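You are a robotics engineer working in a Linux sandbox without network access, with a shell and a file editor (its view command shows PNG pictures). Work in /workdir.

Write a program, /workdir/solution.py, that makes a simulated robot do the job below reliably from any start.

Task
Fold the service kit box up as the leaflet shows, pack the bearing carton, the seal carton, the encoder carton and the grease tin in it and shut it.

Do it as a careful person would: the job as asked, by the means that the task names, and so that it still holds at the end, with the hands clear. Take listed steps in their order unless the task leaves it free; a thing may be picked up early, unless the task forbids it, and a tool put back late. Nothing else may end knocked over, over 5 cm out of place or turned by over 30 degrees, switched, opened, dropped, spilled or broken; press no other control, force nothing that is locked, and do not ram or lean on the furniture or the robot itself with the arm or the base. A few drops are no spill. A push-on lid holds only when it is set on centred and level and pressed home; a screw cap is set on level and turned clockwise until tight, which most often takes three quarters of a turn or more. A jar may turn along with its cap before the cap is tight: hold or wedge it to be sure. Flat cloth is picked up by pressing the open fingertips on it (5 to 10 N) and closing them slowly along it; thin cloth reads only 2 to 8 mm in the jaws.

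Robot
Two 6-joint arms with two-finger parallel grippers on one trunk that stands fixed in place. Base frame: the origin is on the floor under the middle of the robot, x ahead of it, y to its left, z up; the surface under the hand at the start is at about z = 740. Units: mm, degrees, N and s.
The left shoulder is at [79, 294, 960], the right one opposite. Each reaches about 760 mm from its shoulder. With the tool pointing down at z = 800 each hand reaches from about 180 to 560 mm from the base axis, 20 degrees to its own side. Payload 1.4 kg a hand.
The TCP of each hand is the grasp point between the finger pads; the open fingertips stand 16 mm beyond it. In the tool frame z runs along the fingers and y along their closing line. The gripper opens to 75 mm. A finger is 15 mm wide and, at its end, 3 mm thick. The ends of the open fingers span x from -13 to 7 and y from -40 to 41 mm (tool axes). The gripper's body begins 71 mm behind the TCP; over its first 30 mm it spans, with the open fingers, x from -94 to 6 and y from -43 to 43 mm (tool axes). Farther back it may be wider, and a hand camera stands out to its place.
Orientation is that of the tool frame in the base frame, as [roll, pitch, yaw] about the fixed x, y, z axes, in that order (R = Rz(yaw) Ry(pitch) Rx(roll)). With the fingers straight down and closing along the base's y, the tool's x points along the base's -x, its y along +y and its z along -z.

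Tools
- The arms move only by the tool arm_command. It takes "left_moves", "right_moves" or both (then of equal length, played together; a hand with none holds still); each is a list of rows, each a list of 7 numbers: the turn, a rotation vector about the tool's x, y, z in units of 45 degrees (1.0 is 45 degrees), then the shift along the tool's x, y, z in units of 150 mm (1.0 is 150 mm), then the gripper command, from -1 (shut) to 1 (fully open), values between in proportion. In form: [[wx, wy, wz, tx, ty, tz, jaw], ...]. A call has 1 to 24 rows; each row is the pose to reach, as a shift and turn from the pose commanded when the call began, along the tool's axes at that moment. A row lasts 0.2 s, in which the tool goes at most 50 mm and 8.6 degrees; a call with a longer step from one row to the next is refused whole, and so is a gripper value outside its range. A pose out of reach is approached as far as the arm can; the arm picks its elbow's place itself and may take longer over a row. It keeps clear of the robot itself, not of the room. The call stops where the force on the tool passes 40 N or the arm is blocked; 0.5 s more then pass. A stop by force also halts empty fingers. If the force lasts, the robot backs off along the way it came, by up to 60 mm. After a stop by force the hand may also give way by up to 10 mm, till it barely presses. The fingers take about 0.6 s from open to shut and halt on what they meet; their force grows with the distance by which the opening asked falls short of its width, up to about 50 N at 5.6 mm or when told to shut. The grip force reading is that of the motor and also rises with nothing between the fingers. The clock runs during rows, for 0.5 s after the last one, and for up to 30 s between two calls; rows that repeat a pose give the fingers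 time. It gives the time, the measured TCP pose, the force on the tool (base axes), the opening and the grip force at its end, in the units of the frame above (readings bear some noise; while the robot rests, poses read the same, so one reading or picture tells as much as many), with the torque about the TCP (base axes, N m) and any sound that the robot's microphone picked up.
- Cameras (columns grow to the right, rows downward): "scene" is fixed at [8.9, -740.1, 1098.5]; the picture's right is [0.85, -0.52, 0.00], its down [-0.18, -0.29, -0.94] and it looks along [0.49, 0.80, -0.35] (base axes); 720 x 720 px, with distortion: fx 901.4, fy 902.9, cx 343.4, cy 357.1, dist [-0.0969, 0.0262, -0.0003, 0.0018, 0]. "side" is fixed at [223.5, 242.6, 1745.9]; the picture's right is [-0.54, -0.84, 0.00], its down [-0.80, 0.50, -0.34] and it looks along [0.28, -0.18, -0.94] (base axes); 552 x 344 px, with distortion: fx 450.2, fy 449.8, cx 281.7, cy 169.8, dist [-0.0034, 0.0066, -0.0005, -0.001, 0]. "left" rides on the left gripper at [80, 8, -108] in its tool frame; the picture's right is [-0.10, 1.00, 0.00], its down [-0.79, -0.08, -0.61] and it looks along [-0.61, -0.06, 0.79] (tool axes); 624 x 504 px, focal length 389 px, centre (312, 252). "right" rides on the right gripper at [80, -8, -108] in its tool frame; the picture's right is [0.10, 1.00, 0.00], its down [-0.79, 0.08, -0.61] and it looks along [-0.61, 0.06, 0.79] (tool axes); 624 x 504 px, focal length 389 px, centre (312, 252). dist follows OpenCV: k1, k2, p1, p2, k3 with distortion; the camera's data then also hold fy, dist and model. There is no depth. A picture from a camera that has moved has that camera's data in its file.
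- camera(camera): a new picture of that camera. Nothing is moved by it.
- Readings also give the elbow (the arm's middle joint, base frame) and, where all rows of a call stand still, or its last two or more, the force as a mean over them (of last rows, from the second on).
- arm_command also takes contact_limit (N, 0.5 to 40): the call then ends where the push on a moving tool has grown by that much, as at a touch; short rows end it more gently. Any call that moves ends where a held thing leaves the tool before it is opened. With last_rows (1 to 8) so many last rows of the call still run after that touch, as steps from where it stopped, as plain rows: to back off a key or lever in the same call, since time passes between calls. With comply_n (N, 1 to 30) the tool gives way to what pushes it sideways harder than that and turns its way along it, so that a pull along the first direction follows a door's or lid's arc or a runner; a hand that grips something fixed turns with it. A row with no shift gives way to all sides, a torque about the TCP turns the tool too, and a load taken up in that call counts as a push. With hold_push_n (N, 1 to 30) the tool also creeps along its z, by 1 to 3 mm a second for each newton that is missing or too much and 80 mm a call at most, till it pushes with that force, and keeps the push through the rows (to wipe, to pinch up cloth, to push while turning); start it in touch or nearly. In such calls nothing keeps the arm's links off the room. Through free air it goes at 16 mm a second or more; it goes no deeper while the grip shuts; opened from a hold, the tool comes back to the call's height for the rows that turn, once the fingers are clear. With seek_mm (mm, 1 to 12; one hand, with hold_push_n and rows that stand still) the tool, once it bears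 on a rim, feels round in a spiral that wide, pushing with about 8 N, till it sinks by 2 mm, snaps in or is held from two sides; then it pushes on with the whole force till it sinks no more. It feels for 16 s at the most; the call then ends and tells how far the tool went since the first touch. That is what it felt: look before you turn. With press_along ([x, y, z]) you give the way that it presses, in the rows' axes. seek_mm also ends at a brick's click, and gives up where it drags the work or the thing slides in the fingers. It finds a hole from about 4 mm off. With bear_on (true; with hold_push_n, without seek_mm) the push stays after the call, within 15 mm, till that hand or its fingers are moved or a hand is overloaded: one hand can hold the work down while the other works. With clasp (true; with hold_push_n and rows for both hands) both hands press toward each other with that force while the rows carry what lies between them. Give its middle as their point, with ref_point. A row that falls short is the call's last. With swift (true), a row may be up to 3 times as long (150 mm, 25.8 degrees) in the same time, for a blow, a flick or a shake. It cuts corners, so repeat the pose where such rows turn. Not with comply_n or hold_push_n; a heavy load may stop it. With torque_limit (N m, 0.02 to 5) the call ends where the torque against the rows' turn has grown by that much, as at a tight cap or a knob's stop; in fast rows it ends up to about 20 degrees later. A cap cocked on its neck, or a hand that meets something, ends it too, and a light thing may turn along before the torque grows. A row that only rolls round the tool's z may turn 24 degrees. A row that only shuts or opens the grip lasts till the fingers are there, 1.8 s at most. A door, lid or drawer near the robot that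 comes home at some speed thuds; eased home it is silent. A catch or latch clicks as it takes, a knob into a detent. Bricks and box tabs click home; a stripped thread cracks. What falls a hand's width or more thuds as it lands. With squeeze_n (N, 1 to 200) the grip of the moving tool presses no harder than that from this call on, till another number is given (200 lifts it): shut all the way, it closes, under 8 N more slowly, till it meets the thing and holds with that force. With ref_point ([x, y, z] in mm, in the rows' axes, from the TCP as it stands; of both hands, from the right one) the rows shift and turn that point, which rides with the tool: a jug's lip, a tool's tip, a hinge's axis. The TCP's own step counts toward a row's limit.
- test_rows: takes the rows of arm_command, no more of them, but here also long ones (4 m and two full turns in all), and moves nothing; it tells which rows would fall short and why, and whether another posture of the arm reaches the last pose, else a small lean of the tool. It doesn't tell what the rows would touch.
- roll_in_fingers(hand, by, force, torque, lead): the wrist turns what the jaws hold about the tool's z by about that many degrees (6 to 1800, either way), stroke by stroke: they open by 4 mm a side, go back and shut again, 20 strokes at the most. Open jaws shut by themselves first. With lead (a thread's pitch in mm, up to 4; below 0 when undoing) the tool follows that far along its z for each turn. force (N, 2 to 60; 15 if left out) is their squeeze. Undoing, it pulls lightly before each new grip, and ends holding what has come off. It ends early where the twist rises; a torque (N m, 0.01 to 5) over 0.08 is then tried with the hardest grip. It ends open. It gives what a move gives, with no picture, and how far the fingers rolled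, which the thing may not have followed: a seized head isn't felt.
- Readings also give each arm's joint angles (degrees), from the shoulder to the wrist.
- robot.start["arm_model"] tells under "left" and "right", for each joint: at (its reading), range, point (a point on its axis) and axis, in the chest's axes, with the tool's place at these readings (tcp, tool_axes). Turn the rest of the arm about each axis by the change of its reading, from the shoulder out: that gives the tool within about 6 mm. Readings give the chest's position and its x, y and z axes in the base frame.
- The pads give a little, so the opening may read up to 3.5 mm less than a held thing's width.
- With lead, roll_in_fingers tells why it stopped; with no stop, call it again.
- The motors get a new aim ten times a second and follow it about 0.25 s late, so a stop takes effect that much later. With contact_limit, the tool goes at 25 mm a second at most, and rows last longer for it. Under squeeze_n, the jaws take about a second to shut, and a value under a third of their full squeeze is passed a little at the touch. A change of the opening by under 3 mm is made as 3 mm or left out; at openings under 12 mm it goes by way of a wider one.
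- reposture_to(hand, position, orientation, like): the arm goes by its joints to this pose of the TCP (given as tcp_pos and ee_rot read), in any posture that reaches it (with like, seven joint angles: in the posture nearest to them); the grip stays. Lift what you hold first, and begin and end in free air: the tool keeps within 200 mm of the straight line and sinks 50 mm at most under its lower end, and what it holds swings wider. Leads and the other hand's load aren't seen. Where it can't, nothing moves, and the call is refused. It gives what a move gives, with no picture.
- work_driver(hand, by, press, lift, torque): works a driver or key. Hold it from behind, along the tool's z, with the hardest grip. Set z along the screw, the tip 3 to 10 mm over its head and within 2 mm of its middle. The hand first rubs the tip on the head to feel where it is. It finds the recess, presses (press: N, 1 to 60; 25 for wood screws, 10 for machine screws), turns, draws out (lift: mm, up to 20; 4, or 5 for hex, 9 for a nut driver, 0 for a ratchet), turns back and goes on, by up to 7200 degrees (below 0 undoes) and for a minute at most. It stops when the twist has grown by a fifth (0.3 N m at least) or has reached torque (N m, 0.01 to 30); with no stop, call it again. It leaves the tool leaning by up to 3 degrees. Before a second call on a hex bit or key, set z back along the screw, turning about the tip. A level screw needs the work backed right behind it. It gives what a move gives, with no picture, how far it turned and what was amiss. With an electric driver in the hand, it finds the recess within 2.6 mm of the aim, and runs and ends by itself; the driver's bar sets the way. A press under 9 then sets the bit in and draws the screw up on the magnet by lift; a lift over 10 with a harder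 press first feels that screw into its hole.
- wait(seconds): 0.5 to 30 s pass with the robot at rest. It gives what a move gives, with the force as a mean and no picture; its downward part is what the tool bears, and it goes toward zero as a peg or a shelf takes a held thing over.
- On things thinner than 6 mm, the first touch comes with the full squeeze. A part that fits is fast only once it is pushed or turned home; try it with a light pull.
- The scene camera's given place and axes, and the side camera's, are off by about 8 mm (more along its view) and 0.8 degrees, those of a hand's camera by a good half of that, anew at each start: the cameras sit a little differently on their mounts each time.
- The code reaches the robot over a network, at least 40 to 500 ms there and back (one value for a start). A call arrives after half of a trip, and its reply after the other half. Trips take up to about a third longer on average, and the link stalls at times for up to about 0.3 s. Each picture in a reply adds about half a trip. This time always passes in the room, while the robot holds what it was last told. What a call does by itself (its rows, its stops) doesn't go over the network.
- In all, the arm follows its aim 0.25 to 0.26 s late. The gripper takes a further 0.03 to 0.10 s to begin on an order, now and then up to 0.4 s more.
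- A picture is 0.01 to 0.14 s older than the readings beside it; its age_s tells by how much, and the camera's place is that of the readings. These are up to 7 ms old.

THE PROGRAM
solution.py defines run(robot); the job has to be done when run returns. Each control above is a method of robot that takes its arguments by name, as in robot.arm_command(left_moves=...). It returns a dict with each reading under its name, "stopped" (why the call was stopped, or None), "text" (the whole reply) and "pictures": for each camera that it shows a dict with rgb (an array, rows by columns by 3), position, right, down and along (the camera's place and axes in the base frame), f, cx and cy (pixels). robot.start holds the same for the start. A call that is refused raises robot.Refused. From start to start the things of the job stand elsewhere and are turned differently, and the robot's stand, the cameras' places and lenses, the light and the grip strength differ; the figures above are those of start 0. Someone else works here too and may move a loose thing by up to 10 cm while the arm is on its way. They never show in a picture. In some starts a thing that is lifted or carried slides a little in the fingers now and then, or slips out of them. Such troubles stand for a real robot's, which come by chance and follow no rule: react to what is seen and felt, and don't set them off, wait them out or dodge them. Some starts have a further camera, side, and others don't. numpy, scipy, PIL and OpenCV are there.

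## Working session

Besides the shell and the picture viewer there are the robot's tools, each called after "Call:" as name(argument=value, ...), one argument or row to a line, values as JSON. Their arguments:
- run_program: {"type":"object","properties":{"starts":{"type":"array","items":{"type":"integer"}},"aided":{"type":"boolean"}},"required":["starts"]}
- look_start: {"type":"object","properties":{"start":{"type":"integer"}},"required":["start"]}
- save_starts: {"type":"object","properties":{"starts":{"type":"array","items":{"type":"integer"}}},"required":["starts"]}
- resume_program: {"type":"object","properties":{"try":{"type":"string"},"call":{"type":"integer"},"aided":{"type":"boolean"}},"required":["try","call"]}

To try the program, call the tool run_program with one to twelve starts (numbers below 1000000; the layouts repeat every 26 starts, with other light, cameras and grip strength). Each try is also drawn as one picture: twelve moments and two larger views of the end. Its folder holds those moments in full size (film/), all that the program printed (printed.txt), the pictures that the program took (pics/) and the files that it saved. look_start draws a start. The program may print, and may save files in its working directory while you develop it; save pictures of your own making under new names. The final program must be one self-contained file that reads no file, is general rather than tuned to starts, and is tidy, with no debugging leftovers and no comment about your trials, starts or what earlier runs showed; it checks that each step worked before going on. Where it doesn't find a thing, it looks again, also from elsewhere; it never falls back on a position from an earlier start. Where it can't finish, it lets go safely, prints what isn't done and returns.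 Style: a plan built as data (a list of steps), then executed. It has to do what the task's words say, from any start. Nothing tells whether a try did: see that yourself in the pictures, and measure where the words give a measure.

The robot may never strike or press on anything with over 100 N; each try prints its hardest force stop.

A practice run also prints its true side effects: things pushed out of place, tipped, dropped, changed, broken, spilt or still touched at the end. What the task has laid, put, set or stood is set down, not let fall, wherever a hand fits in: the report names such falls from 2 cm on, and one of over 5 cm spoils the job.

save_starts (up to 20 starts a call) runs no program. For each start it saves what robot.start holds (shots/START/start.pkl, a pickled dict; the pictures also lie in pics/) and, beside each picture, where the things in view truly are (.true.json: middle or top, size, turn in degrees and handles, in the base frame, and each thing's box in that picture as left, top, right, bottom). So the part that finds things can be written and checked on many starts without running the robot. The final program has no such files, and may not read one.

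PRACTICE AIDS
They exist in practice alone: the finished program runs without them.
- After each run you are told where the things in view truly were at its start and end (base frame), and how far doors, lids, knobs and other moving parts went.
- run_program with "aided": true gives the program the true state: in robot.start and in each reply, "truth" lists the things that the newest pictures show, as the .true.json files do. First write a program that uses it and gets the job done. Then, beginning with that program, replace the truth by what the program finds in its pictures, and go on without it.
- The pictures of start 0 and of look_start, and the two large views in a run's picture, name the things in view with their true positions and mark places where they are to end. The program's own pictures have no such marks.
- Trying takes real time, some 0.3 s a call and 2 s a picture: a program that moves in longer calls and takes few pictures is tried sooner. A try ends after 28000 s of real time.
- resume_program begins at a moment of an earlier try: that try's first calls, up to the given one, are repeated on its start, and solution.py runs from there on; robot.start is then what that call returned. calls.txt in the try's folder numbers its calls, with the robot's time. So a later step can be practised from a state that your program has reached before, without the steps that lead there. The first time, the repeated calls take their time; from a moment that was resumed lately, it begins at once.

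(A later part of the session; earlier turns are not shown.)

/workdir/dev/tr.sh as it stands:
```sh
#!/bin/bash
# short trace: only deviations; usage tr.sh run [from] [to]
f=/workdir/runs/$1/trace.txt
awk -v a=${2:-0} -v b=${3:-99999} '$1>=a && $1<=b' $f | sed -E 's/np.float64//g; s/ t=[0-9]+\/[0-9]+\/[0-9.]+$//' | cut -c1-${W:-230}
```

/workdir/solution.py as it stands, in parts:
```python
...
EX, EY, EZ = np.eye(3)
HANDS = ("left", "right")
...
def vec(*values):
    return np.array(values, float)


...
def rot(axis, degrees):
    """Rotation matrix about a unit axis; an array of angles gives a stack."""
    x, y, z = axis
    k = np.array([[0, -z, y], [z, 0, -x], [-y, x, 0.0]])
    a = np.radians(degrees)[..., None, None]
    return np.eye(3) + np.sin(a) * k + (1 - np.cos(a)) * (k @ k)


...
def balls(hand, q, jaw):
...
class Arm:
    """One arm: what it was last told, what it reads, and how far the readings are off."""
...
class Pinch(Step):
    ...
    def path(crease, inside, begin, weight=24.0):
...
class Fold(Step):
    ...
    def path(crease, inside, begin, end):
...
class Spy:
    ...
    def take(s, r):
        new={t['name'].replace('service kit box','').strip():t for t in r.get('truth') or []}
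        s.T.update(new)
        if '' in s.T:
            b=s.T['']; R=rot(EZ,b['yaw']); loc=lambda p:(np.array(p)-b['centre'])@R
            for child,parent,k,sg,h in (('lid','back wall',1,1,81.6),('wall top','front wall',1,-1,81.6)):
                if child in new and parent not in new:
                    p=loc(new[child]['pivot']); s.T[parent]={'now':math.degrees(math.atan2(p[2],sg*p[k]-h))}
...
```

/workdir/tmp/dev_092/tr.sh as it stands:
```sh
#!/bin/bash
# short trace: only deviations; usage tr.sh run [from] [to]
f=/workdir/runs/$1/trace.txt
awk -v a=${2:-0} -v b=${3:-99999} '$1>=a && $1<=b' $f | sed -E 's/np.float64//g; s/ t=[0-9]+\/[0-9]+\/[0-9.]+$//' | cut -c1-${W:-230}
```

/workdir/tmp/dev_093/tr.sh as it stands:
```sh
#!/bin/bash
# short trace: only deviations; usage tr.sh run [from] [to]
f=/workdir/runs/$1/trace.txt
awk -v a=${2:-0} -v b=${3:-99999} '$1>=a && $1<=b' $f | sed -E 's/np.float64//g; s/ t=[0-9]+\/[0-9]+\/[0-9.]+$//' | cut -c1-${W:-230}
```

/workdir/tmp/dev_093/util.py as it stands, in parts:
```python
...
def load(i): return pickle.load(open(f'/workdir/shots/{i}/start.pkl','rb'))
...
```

```bash
cd /workdir; bash dev/br.sh 095_start17; n=$(grep "== hoist" runs/095_start17/trace.txt | head -1 | cut -d' ' -f1); W=300 bash dev/tr.sh 095_start17 $n 440 | sed -E 's/ (lbe|rbe)=[0-9]+//g; s/ be[-+]=[0-9]+(\([-+0-9]+\))?//g' | cut -c1-170
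```

```text
 {226 awkward twist front ear- 20.0 to [380. -80.] 15.0} @378,-78,15  t=364
240 twist front ear-  (R,((-1,0),0,0),1.0),(L,(0,(160.0)),0.2) -> 71/76 @376,-78,15  t=396
257 twist front ear+  (R,((1,15),16,0),2.1),(L,(45,(160.0)),0.1) -> 73/72 {274 awkward twist back ear- 20.0 to [355. 0.] -15.0} @358,-1,-15  t=471
287 twist back ear-  (L,((-1,0),16,0),1.9),(R,(0,(-160.0)),0.3) -> 88(-4)/77 @361,4,-17  t=503
303 twist back ear+  (L,((1,15),16,0),2.0),(R,(45,(-160.0)),0.4) -> 89/72 @366,2,-17  t=544
320 curl top  (R,(-15,1,-8),2.4),(L,(-15,20),1.5) -> 0/27 {337 awkward hoist front 6.6 to [380. -80.] 15.0} @381,-80,15  t=615
351 hoist front  (R,(-15,1,32),3.0),(L,(15,20),1.6) -> 25/42(+5) {372 awkward roll inner 7.4 to [355. 0.] -15.0} {385 HELPED top} @360,-2,-15 to=42(+7) t=685
385 roll inner  (R,(-40,1,-20),3.0),(L,(-15,20),1.5) -> {410 TROUBLE roll inner the fingertip has slipped over the wall's top} 54/34(-16)/3(+15) {422 HELPED side-} {422 HELPED top} {422 HELPED inner} @361,1,-13 s-=66(+10) to=34(-16) in=3(+15) t=734
422 roll inner  (R,(-40,1,-20),3.1),(L,(-15,20),1.3) -> {425 ! stopped in row 6 (left hand): the force on the tool passed its limit at 44 N (the reading} {425 TROUBLE roll inner stopped in row 6 (left hand): the force on the tool passed its limit at } 54/34(-7)/3(+9) {437 HELPED top} {437 HELPED inner} @361,3,-13 to=34(-7) in=3(+9) t=792
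437 roll inner  (R,(-40,1,-20),3.0),(L,(-15,20),1.2) -> {465 TROUBLE roll inner the fingertip has slipped over the wall's top} 55/34/6 {477 HELPED side-} {477 HELPED front ear-} {477 LEFT ['roll inner']} @373,17,-8 s-=76(-9) fe-=78(-9) fr=55 to=34 in=6 t=873
351 look rs  [[-1, 0, 0]] [(91, 0), (279, 5)] box 381,-80,15 d(-7,2,0.3) s-=78 s+=72 fe-=71 fe+=72(+4) to=27 
351 == hoist front [('right', (-15, 1, 32), 3.0), ('left', '(15, 20)', 1.6)]
354 look l  [[0, 1, 0]] [(90, 0)] box 380,-80,15 d(-8,2,0.2) s-=78 s+=72 fe-=71 fe+=72(+4) to=27 
359 look r  [[-2, 0, 0]] [(52, 27), (91, 7), (445, 0)] box 381,-79,15 d(-7,3,0.3) s-=78 s+=72 fe-=71 fe+=72(+3) to=27 
365     out (43,42) in (41,42) ph16 w2 S34 [3, 0, 1] 2mm 2° | [0, 0, 15] ls=78 lfe=71 fw=10 wt=82 iw=14 rfe=72 rs=72 @388,-82,15
366     out (43,39) in (40,38) ph17 w2 S34 [-2, -2, 1] 3mm 2° | [1, 0, 15] ls=78 lfe=71 fw=6 wt=86 iw=14 rfe=72 rs=72 @388,-82,15
367     out (20,74) in (18,74) ph18 w2 S34 [2, -3, -3] 7mm 1° | [0, 0, 15] ls=74 lfe=75 fw=50 wt=53 iw=4 rfe=73 rs=71 @388,-82,15
368     out (15,78) in (13,77) ph18 w2 S34 [2, -1, -3] 7mm 1° | [1, 0, 14] ls=73 lfe=77 fw=57 wt=47 iw=3 rfe=75 rs=70 @388,-82,15
371 look r fr,to [[1, 1, 0]] [(47, 12), (220, 1)] box 381,-81,15 d(-7,1,0.1) s-=73(+3) s+=70 fe-=72(-3) fe+=73(+3) fr=25 to=42(+5) in=3(-3) 
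372 CHECKPOINT 372
372 awkward roll inner 7.4 to [355.   0.] -15.0
372 slide right side- (0, -1, 15) 0.1
375 look r  [[2, -1, 0]] [(95, 0)] box 379,-80,15 d(-9,2,0.1) s-=73 s+=70 fe-=72(-3) fe+=73(+3) fr=25 to=42(+5) in=3(-3) 
385 look rs  [[-6, 0, 0]] [(123, 0), (326, 0)] box 360,-2,-15 d(-8,-1,-0.1) s-=78 s+=70 fe-=72 fe+=72(+3) fr=18 to=42(+7) in=3(-3) 
385 HELPED top
385 == roll inner [('right', (-40, 1, -20), 3.0), ('left', '(-15, 20)', 1.5)]
388 look l  [[1, -1, 1]] [(89, 0)] box 360,-1,-15 d(-8,-0,-0.0) s-=78 s+=70 fe-=72 fe+=72(+3) fr=18 to=42 in=3(-3) 
391 look r  [[1, -2, 0]] [(165, 1)] box 360,1,-15 d(-8,1,0.0) s-=78 s+=70 fe-=72 fe+=72(+3) fr=18 to=42 in=3(-3) 
395     out (47,12) in (14,79) ph-64 w75 S0 [0, -7, 1] 5mm 1° | [2, -3, 10] ls=78 lfe=72 fw=17 wt=45 iw=3 rfe=72 rs=70 @368,0,-15
396     out (44,20) in (11,86) ph-64 w75 S0 [-6, -3, 3] 12mm 2° | [0, 2, 12] ls=78 lfe=72 fw=25 wt=38 iw=2 rfe=72 rs=70 @368,0,-15
397     out (38,30) in (6,97) ph-65 w75 S0 [-4, -7, 3] 15mm 2° | [-1, 0, 13] ls=78 lfe=72 fw=37 wt=26 rfe=72 rs=70 @368,0,-15
398     out (30,39) in (0,108) ph-67 w75 S0 [0, -7, 0] 14mm 2° | [0, 2, 11] ls=75 lfe=75 fw=51 wt=13 iw=-3 rfe=72 rs=70 @368,0,-15
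399     out (20,46) in (-7,116) ph-70 w75 S0 [0, -5, 3] 7mm 2° | [1, 2, 10] ls=72 lfe=80 fw=64 wt=24 rfe=78 rs=67 @368,0,-15
400     out (18,39) in (-8,109) ph-70 w75 S0 [-2, -3, 1] 7mm 2° | [2, 2, 12] ls=72 lfe=80 fw=64 wt=24 rfe=77 rs=67 @368,0,-15
401     out (15,36) in (-12,106) ph-69 w75 S0 [0, -4, -1] 8mm 2° | [0, 2, 12] ls=72 lfe=80 fw=66 wt=24 rfe=78 rs=66 @368,0,-15
402     out (11,37) in (-16,107) ph-69 w75 S0 [-1, -3, 0] 9mm 3° | [0, 2, 10] ls=71 lfe=82 fw=71 wt=24 rfe=81 rs=66 @368,0,-15
403     out (7,38) in (-21,108) ph-69 w75 S0 [0, -4, -1] 10mm 3° | [1, 4, 11] ls=71 lfe=85 fw=77 wt=24 rfe=84 rs=66 @368,0,-15
403 CHECKPOINT 403
404    w66 out (-0,44) in (-25,105) ph-68 w67 S2 [-1, -3, 2] 6mm 3° | [0, 5, 12] ls=71 lfe=88 fw=87 wt=16 rfe=89 rs=66 @368,0,-15
405    w66 out (-0,43) in (-26,105) ph-68 w67 S3 [-2, -5, 5] 7mm 3° | [1, 5, 11] ls=71 lfe=89 fw=87 wt=16 rfe=89 rs=66 @368,0,-15
406    w66 out (0,43) in (-25,105) ph-68 w67 S2 [-4, -2, 3] 9mm 4° | [0, 5, 12] ls=71 lfe=89 fw=87 wt=16 rfe=89 rs=66 @368,0,-15
407    w61 out (-6,46) in (-39,99) ph-59 w62 S6 [-5, -4, 9] 24mm 8° | [1, 1, 13] ls=71 lfe=102 fw=94 wt=18 rfe=101 rs=66 @368,0,-15
408    w61 out (-5,46) in (-40,98) ph-58 w63 S6 [-3, -3, 10] 32mm 9° | [0, 3, 12] ls=71 lfe=101 fw=94 wt=18 rfe=100 rs=66 @368,0,-15
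409    w61 out (-5,45) in (-40,98) ph-58 w63 S9 [-3, -3, 15] 40mm 10° | [0, 4, 12] ls=71 lfe=102 fw=94 wt=18 rfe=101 rs=66 @368,0,-15
410    w57 out (-9,49) in (-50,91) ph-49 w59 S13 [-2, -3, 17] 64mm 15° | [-1, 2, 8] ls=70 lfe=114 fw=97 wt=24 rfe=109 rs=66 @368,0,-15
410 TROUBLE roll inner the fingertip has slipped over the wall's top
422 look sslr fr,to,in [[3, -3, 0], [-5, -3, 0]] [(301, 1), (373, 5), (118, 0), (99, 3)] box 361,1,-13 d(-8,1,0.6) s-=66(+10) s+=68 fe-=72(-3) fe+=73(+3) fr=54 to=34(-16)
422 HELPED side-
422 HELPED top
422 HELPED inner
422 == roll inner [('right', (-40, 1, -20), 3.1), ('left', '(-15, 20)', 1.3)]
424 look l  [[0, 0, 0]] [(45, 4)] box 360,2,-14 d(-9,2,0.3) s-=66 s+=68 fe-=72(-3) fe+=73(+3) fr=54 to=34 in=3 
425    ! stopped in row 6 (left hand): the force on the tool passed its limit at 44 N (the readings are from after the stop); the commanded pose is now the mea
425 TROUBLE roll inner stopped in row 6 (left hand): the force on the tool passed its limit at 44 N (the readings are from after the stop); the commanded pose is now the 
437 look sslr fr,to,in [[0, -1, 0], [-2, -1, 1]] [(332, 0), (511, 17), (116, 0), (95, 0)] box 361,3,-13 d(-8,3,0.6) s-=66 s+=68 fe-=72(-3) fe+=73(+3) fr=54 to=34(-7) in=3
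437 HELPED top
437 HELPED inner
437 == roll inner [('right', (-40, 1, -20), 3.0), ('left', '(-15, 20)', 1.2)]
439 look l  [[1, 1, 0]] [(53, 8)] box 359,2,-14 d(-10,2,0.3) s-=66 s+=68 fe-=72(-3) fe+=73(+3) fr=54 to=34 in=3 
```

```bash
cd /workdir; ls runs/095_start17/film | head -20; ls runs/095_start17/pics | tail -32 | grep png | tr '\n' ' '; grep -n -E "^(39[0-9]|40[0-9]|41[0-2]) " runs/095_start17/calls.txt | head -3; sed -n 392,400p runs/095_start17/calls.txt | cut -c1-150
```

```text
00_0s.png
01_50s.png
02_98s.png
03_139s.png
04_220s.png
05_305s.png
06_433s.png
07_544s.png
08_615s.png
09_685s.png
10_792s.png
11_874s.png
435_right.png 464_scene.png 465_side.png 466_left.png 467_right.png 470_left.png 480_scene.png 481_side.png 482_left.png 483_right.png 485_left.png 489_right.png 521_scene.png 522_side.png 523_left.png 524_right.png 390:390 699.3 s arm_command
391:391 699.4 s camera
392:392 701.1 s arm_command
392 701.1 s arm_command
393 702.1 s arm_command
394 703.0 s arm_command
395 704.4 s arm_command
396 705.7 s arm_command
397 706.8 s arm_command
398 707.6 s arm_command
399 708.5 s arm_command
400 709.4 s arm_command
```

View /workdir/runs/095_start17/film.png

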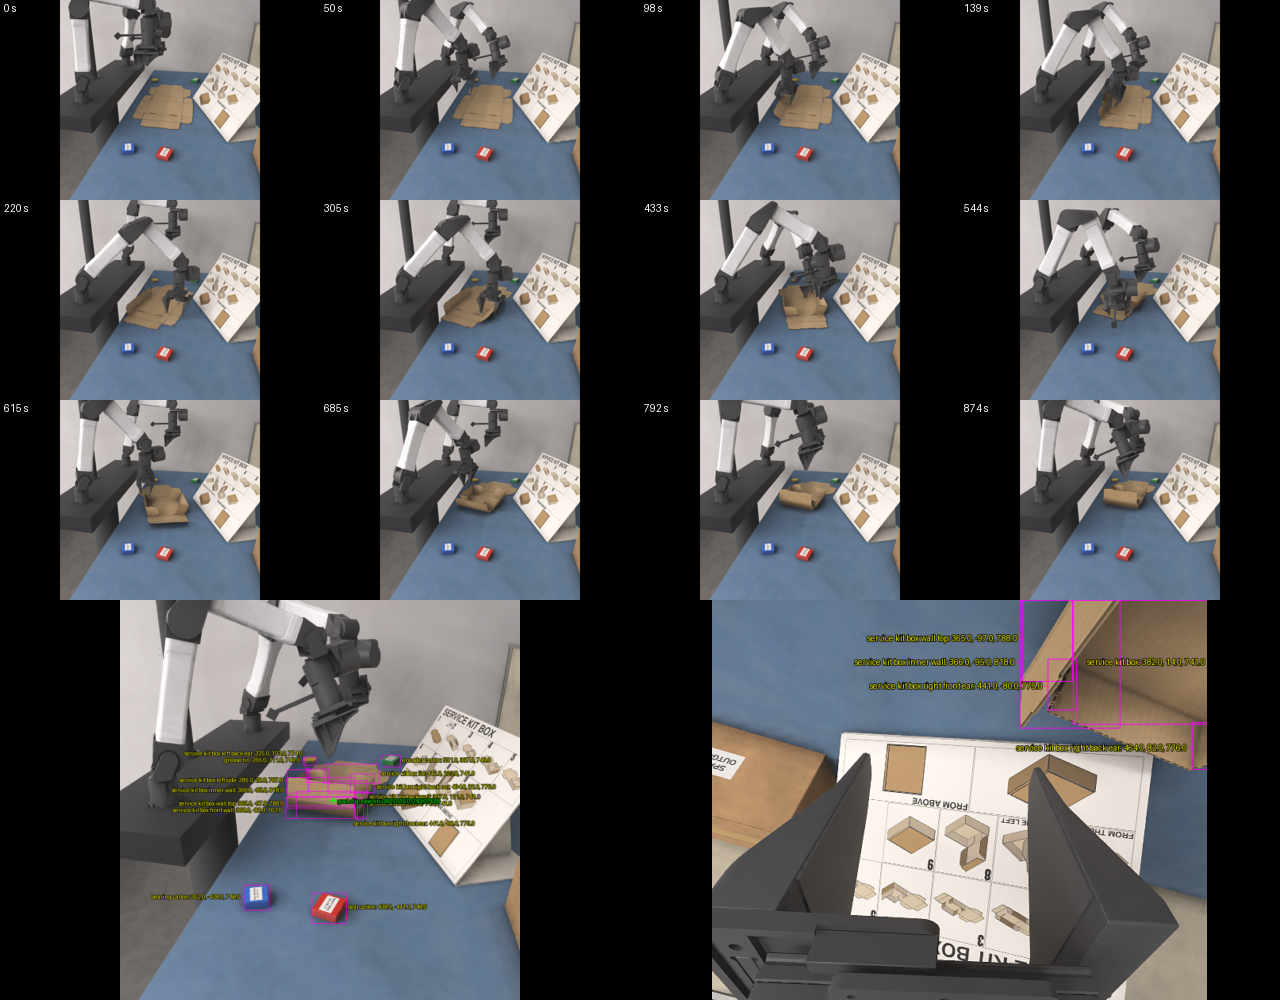

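```bash
cd /workdir; cat > tmp/t6.py <<'EOF'
import sys,pickle; sys.path.insert(0,'/workdir')
from solution import *
run=sys.argv[1]; L=pickle.load(open(f'runs/{run}/log.pkl','rb'))
for n in map(int,sys.argv[2:]):
    r=[x for x in L if x[0]==n][0][2]; T={t['name'].replace('service kit box','').strip():t for t in r['truth']}
    b=T['']; R=rot(EZ,b['yaw'])
    for h in HANDS:
        a=Arm(h,r); P=(balls(h,a.q,a.width)-vec(*b['centre'][:2],743))@R
        print(n,h,'tip',P[:2].mean(0).round(),'palm',P[30:42].mean(0).round(),'wrist',P[44].round(),'cam',P[47].round(),'link',P[48:53].round().tolist())
EOF
python3 tmp/t6.py 095_start17 398 410 425
```

```text
398 left tip [-25.  12.  12.] palm [-39.  43. 107.] wrist [-70. 100. 170.] cam [-102.  147.   47.] link [[-62.0, 96.0, 175.0], [-38.0, 88.0, 194.0], [-16.0, 79.0, 212.0], [-55.0, 94.0, 213.0], [-86.0, 105.0, 220.0]]
398 right tip [ -42. -102.   73.] palm [  32. -165.  100.] wrist [  64. -242.  134.] cam [ -71. -244.  140.] link [[73.0, -237.0, 134.0], [102.0, -224.0, 137.0], [129.0, -211.0, 139.0], [97.0, -226.0, 162.0], [76.0, -235.0, 186.0]]
410 left tip [-24.  11.  11.] palm [-38.  42. 107.] wrist [-69.  99. 170.] cam [-101.  147.   47.] link [[-61.0, 95.0, 175.0], [-37.0, 87.0, 194.0], [-14.0, 78.0, 212.0], [-54.0, 93.0, 213.0], [-84.0, 104.0, 220.0]]
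410 right tip [-46. -58.  72.] palm [  34. -107.  110.] wrist [  74. -167.  164.] cam [ -59. -169.  187.] link [[82.0, -160.0, 164.0], [108.0, -142.0, 164.0], [133.0, -125.0, 165.0], [105.0, -144.0, 190.0], [87.0, -156.0, 216.0]]
425 left tip [-57.  31.  15.] palm [-57.  55. 114.] wrist [-78. 106. 185.] cam [-130.  161.   73.] link [[-70.0, 102.0, 189.0], [-44.0, 92.0, 204.0], [-19.0, 83.0, 218.0], [-58.0, 97.0, 225.0], [-86.0, 108.0, 238.0]]
425 right tip [  52. -130.  208.] palm [  50. -105.  306.] wrist [ 10. -95. 386.] cam [ -80. -144.  298.] link [[17.0, -88.0, 387.0], [38.0, -65.0, 394.0], [57.0, -43.0, 401.0], [32.0, -71.0, 419.0], [14.0, -91.0, 439.0]]
```

```bash
cd /workdir; W=300 bash dev/tr.sh 095_start17 440 466 | sed -E 's/ (lbe|rbe)=[0-9]+//g; s/ be[-+]=[0-9]+(\([-+0-9]+\))?//g' | cut -c1-150; echo; n=$(grep "== roll" runs/092_start16/trace.txt | head -1 | cut -d' ' -f1); W=300 bash dev/tr.sh 092_start16 $n $((n+45)) | sed -E 's/ (lbe|rbe|llw)=[0-9]+//g; s/ be[-+]=[0-9]+(\([-+0-9]+\))?//g' | cut -c1-150; grep -h "== roll" runs/09[0-3]*/trace.txt | cut -c1-100
```

```text
442 look r  [[-5, -1, -1]] [(146, 8)] box 362,2,-13 d(-7,2,0.5) s-=66 s+=68 fe-=72(-3) fe+=73(+3) fr=54 to=34 in=3 
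446     out (28,35) in (-3,104) ph-66 w75 S0 [2, 0, 1] 2mm 1° | [-1, 0, 17] ls=66 lfe=79 fw=67 wt=42 iw=4 rfe=79 rs=66 @369,0,-14
447     out (25,36) in (-6,105) ph-66 w75 S0 [2, -1, -2] 3mm 0° | [-1, 3, 19] ls=66 lfe=73 fw=56 wt=34 iw=3 rfe=73 rs=66 @369,0,-14
448     out (24,38) in (-7,106) ph-66 w75 S0 [-2, -1, 0] 6mm 1° | [-3, 4, 18] ls=66 lfe=74 fw=59 wt=34 iw=3 rfe=74 rs=66 @369,0,-14
449     out (20,39) in (-10,108) ph-66 w75 S0 [0, -1, -1] 6mm 2° | [-4, 3, 17] ls=66 lfe=77 fw=63 wt=34 iw=3 rfe=77 rs=66 @369,-1,-14
450     out (17,41) in (-13,109) ph-66 w75 S0 [0, -1, -2] 7mm 2° | [-3, 5, 18] ls=66 lfe=79 fw=67 wt=34 iw=3 rfe=79 rs=66 @369,-1,-14
451     out (13,43) in (-17,112) ph-67 w75 S0 [2, -2, -2] 6mm 2° | [-2, 4, 19] ls=66 lfe=81 fw=72 wt=34 iw=3 rfe=81 rs=66 @369,-1,-14
452     out (12,43) in (-17,112) ph-67 w75 S0 [-1, -1, 1] 7mm 2° | [-1, 4, 18] ls=66 lfe=82 fw=74 wt=34 iw=3 rfe=82 rs=66 @369,-1,-14
453     out (9,43) in (-20,112) ph-67 w75 S0 [0, -1, 0] 7mm 2° | [-2, 4, 18] ls=66 lfe=84 fw=78 wt=34 iw=3 rfe=84 rs=66 @369,-1,-14
454     out (5,43) in (-24,112) ph-67 w75 S0 [1, -3, -1] 6mm 2° | [-3, 6, 18] ls=66 lfe=88 fw=83 wt=32 iw=3 rfe=88 rs=66 @370,-1,-14
454 CHECKPOINT 454
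455    w66 out (-1,41) in (-28,102) ph-66 w67 S0 [-2, -3, 2] 5mm 2° | [-3, 8, 18] ls=66 lfe=98 fw=90 wt=29 iw=3 rfe=98 rs=66 @370,-1,-14
456    w66 out (-1,40) in (-27,101) ph-66 w67 S1 [0, -2, 0] 3mm 2° | [-3, 8, 19] ls=66 lfe=98 fw=90 wt=29 iw=3 rfe=98 rs=66 @370,-1,-14
457    w61 out (0,33) in (-34,83) ph-55 w61 S0 [0, -1, 0] 4mm 2° | [-3, 6, 18] ls=68 lfe=103 fw=89 wt=46 iw=5 rfe=103 rs=67 @370,-1,-14
458    w57 out (2,32) in (-40,72) ph-44 w58 S2 [0, 0, 4] 14mm 4° | [-4, 3, 20] ls=71 lfe=111 fw=90 wt=56 iw=8 rfe=112 rs=70 @370,-1,-14
459    w51 out (-2,36) in (-46,63) ph-31 w52 S2 [-3, 0, 8] 34mm 7° | [-2, 6, 20] ls=76 lfe=124 fw=96 wt=59 iw=10 rfe=126 rs=75 @370,-1,-14
460    w51 out (-1,36) in (-45,63) ph-31 w52 S2 [-3, 0, 9] 37mm 8° | [-2, 4, 20] ls=77 lfe=124 fw=96 wt=60 iw=10 rfe=126 rs=76 @370,-1,-14
461    w51 out (-1,35) in (-45,62) ph-31 w52 S3 [-1, 2, 11] 41mm 9° | [-2, 5, 19] ls=77 lfe=125 fw=96 wt=60 iw=10 rfe=127 rs=76 @370,-1,-14
462    w45 out (-3,45) in (-46,60) ph-20 w45 S2 [1, -2, 17] 55mm 11° | [-2, 4, 19] ls=78 lfe=126 fw=96 wt=60 iw=13 rfe=128 rs=77 @370,-1,-14
463    w45 out (-3,45) in (-46,59) ph-19 w45 S2 [-1, -3, 20] 64mm 12° | [-2, 4, 20] ls=78 lfe=127 fw=96 wt=60 iw=14 rfe=129 rs=78 @370,-1,-14
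464    w45 out (-3,44) in (-46,58) ph-19 w45 S2 [-1, -2, 23] 71mm 13° | [-2, 4, 19] ls=79 lfe=128 fw=96 wt=60 iw=15 rfe=129 rs=78 @370,-1,-14
465    w37 out (-8,54) in (-44,58) ph-8 w37 S0 [2, -3, 24] 77mm 13° | [-3, 4, 18] ls=79 lfe=128 fw=96 wt=60 iw=17 rfe=130 rs=79 @370,-1,-14
465 TROUBLE roll inner the fingertip has slipped over the wall's top

418 CHECKPOINT 418
418 == roll inner [('right', (-40, 1, 20), 5.1), ('left', '(15, 45)', 2.4)]
420 look l  [[0, 2, 0]] [(80, 0)] box 354,-84,14 d(-9,-0,-0.2) s-=75 s+=76 fe-=89(+3) fe+=89(+3) fr=28 to=41(+5) in=4(-4) w-=85 
423 look r  [[-1, 0, 0]] [(81, 10)] box 354,-83,14 d(-9,1,-0.0) s-=75 s+=76 fe-=89(+3) fe+=89(+3) fr=28 to=41(+5) in=4(-4) w-=85 
427     out (39,20) in (4,86) ph-63 w75 S0 [1, 0, -1] 9mm 2° | [2, 0, 22] ls=74 lfe=89 fw=29 wt=41 iw=4 rs=76 rfe=89 @364,-84,14
428     out (33,28) in (0,95) ph-64 w75 S0 [2, -1, -6] 14mm 4° | [2, 1, 23] ls=74 lfe=89 fw=41 wt=41 iw=4 rs=76 rfe=89 @364,-84,14
429     out (25,36) in (-7,103) ph-65 w75 S0 [3, -7, -4] 18mm 6° | [0, 3, 23] ls=74 lfe=89 fw=54 wt=41 iw=4 rs=76 rfe=89 @363,-84,14
430     out (18,40) in (-13,109) ph-67 w75 S1 [4, -6, -4] 23mm 7° | [0, 3, 23] ls=74 lfe=89 fw=65 wt=41 iw=4 rs=76 rfe=89 @363,-84,14
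431     out (7,46) in (-22,115) ph-68 w75 S0 [4, -5, -4] 22mm 7° | [-3, 6, 22] ls=74 lfe=89 fw=80 wt=41 iw=4 rs=76 rfe=89 @363,-84,14
432     out (1,50) in (-26,120) ph-70 w75 S0 [0, -2, 0] 18mm 6° | [1, 4, 24] ls=74 lfe=95 fw=88 wt=39 iw=4 rs=76 rfe=94 @363,-84,14
433     out (1,38) in (-26,109) ph-70 w75 S0 [0, -2, 0] 17mm 6° | [0, 5, 23] ls=74 lfe=95 fw=88 wt=39 iw=4 rs=76 rfe=95 @363,-84,14
433 CHECKPOINT 433
434    w73 out (5,31) in (-29,98) ph-63 w75 S0 [1, -3, 0] 10mm 3° | [0, 2, 23] ls=74 lfe=90 fw=80 wt=45 iw=4 rs=76 rfe=90 @363,-84,14
435    w73 out (4,29) in (-43,88) ph-52 w75 S0 [0, 0, 1] 10mm 3° | [0, 2, 23] ls=75 lfe=95 fw=84 wt=53 iw=7 rs=76 rfe=94 @363,-84,14
436    w72 out (1,26) in (-53,74) ph-42 w72 S1 [1, -1, 2] 10mm 3° | [0, 2, 23] ls=78 lfe=107 fw=89 wt=60 iw=10 rs=79 rfe=105 @363,-84,14
437    w69 out (1,25) in (-57,62) ph-34 w69 S1 [0, -2, 6] 18mm 5° | [0, 2, 23] ls=81 lfe=115 fw=93 wt=61 iw=16 rs=82 rfe=113 @363,-84,14
438    w65 out (2,23) in (-57,53) ph-28 w66 S1 [-2, -5, 11] 31mm 7° | [0, 2, 22] ls=82 lfe=116 fw=93 wt=53 iw=34 rs=83 rfe=112 @363,-84,14
439    w59 out (-0,23) in (-55,47) ph-24 w60 S6 [-4, -6, 19] 45mm 10° | [0, 2, 22] ls=84 lfe=114 fw=92 wt=44 iw=51 rs=84 rfe=111 @363,-84,14
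440    w53 out (-0,24) in (-52,44) ph-21 w55 S15 [-3, -6, 25] 50mm 11° | [1, 2, 22] ls=85 lfe=112 fw=92 wt=33 iw=68 rs=84 rfe=109 @363,-84,14
441    w47 out (0,23) in (-48,38) ph-19 w51 S24 [-6, -7, 29] 52mm 11° | [0, 2, 23] ls=86 lfe=108 fw=91 wt=21 iw=86 rs=85 rfe=105 @364,-84,14
442    w41 out (11,-4) in (-29,3) ph-11 w40 S0 [0, 1, 4] 22mm 5° | [0, 1, 23] ls=88 lfe=89 fw=88 wt=69 iw=87 rs=88 rfe=89 @364,-84,14
443    w34 out (3,3) in (-32,7) ph-7 w35 S1 [-5, 0, 0] 16mm 2° | [0, 2, 22] ls=88 lfe=89 fw=88 wt=68 iw=83 rs=88 rfe=89 @364,-84,14
444    w22 out (1,12) in (-19,12) ph-2 w21 S3 [-1, -1, -4] 29mm 5° | [0, 3, 23] ls=88 lfe=90 fw=89 wt=68 iw=96 rs=88 rfe=90 @364,-84,14
445    w8 out (3,15) in (-6,16) ph-1 w9 S25 [-2, 0, -7] 35mm 6° | [-2, 3, 23] ls=88 lfe=90 fw=90 wt=71 iw=109 rs=88 rfe=90 @365,-85,14
445 CHECKPOINT 445
446    leant out (6,39) in (-8,39) ph0 w14 S3 [-7, 0, -1] 6mm 0° | [0, 0, 20] ls=88 lfe=90 fw=89 wt=66 iw=101 rs=88 rfe=90 @365,-85,15
448    p10 out (5,35) in (-4,35) ph0 w9 S12 [2, 3, 15] 38mm 3° | [-1, 1, 22] ls=88 lfe=90 fw=90 wt=69 iw=111 rs=88 rfe=90 @365,-85,15
449    p20 out (5,25) in (-4,25) ph-0 w9 S10 [4, 4, 19] 50mm 5° | [-1, 2, 20] ls=88 lfe=90 fw=90 wt=74 iw=106 rs=88 rfe=90 @365,-85,15
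450    p26 out (6,23) in (-4,23) ph-0 w9 S10 [5, 4, 23] 61mm 7° | [0, 0, 20] ls=89 lfe=90 fw=90 wt=75 iw=106 rs=89 rfe=90 @365,-85,15
451    p30 out (6,22) in (-4,22) ph-0 w9 S10 [2, 4, 27] 70mm 8° | [0, 1, 21] ls=89 lfe=90 fw=90 wt=78 iw=102 rs=89 rfe=90 @365,-85,15
452    ! heard: click, click
452    p34 out (6,18) in (-4,18) ph-0 w9 S10 [6, 6, 28] 76mm 9° | [0, 2, 22] ls=89 lfe=90 fw=90 wt=81 iw=100 rs=89 rfe=90 @365,-85,15
456 look rs  [[-3, 1, 1]] [(97, 0), (178, 0)] box 357,-83,15 d(-8,2,-0.2) s-=89 s+=89 fe-=90 fe+=90 fr=90 to=80 in=100 w-=85 
456 CHECKPOINT 456
456 == pinch wing+ [('left', (250, -1, 0), 0.5)]
458 look l  [[0, -2, 0]] [(96, 1)] box 356,-81,15 d(-9,4,-0.4) s-=89 s+=89 fe-=90 fe+=90 fr=90 to=80 in=100 w-=85 
463    touch out (45,-5) in (-23,-2) ph-3 w68 S3 [0, 0, 11] 25mm 3° | [2, 0, 0] ls=89 lfe=90 fw=90 wt=80 iw=100 rs=89 rfe=90 @366,-85,14
299 == roll inner [('right', (-40, 1, -8), 3.3), ('left', '(-45, 45)', 2.9)]
343 == roll inner [('right', (-40, 1, -20), 3.5), ('left', '(-15, 20)', 2.9)]
384 == roll inner [('right', (-40, 1, -8), 3.2), ('left', '(-45, 45)', 2.9)]
418 == roll inner [('right', (-40, 1, 20), 5.1), ('left', '(15, 45)', 2.4)]
288 == roll inner [('right', (-40, 1, -20), 5.6), ('left', '(-15, 45)', 1.6)]
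328 == roll inner [('right', (-40, 1, -20), 5.7), ('left', '(-15, 45)', 1.6)]
338 == roll inner [('right', (-40, 1, -20), 5.7), ('left', '(-15, 45)', 1.6)]
443 == roll inner [('right', (-40, 1, -20), 3.4), ('left', '(-15, 20)', 2.8)]
484 == roll inner [('right', (-40, 1, -20), 3.4), ('left', '(-15, 20)', 2.3)]
531 == roll inner [('right', (-40, 1, -20), 3.4), ('left', '(-15, 20)', 2.3)]
467 == roll inner [('right', (-40, 1, -8), 3.3), ('left', '(-15, 20)', 3.3)]
510 == roll inner [('right', (-40, 1, -8), 3.3), ('left', '(-15, 20)', 2.8)]
533 == roll inner [('right', (-40, 1, -8), 3.1), ('left', '(-15, 20)', 2.8)]
440 == roll inner [('right', (-40, 1, -20), 4.5), ('left', '(-15, 45)', 1.5)]
500 == roll inner [('right', (-40, 1, 8), 2.5), ('left', '(-45, 45)', 1.2)]
548 == roll inner [('right', (-40, 1, -8), 2.9), ('left', '(-15, 45)', 1.1)]
571 == roll inner [('left', (40, -1, -20), 3.4), ('right', '(15, 45)', 1.8)]
618 == roll inner [('left', (40, -1, -20), 3.3), ('right', '(15, 45)', 1.9)]
```

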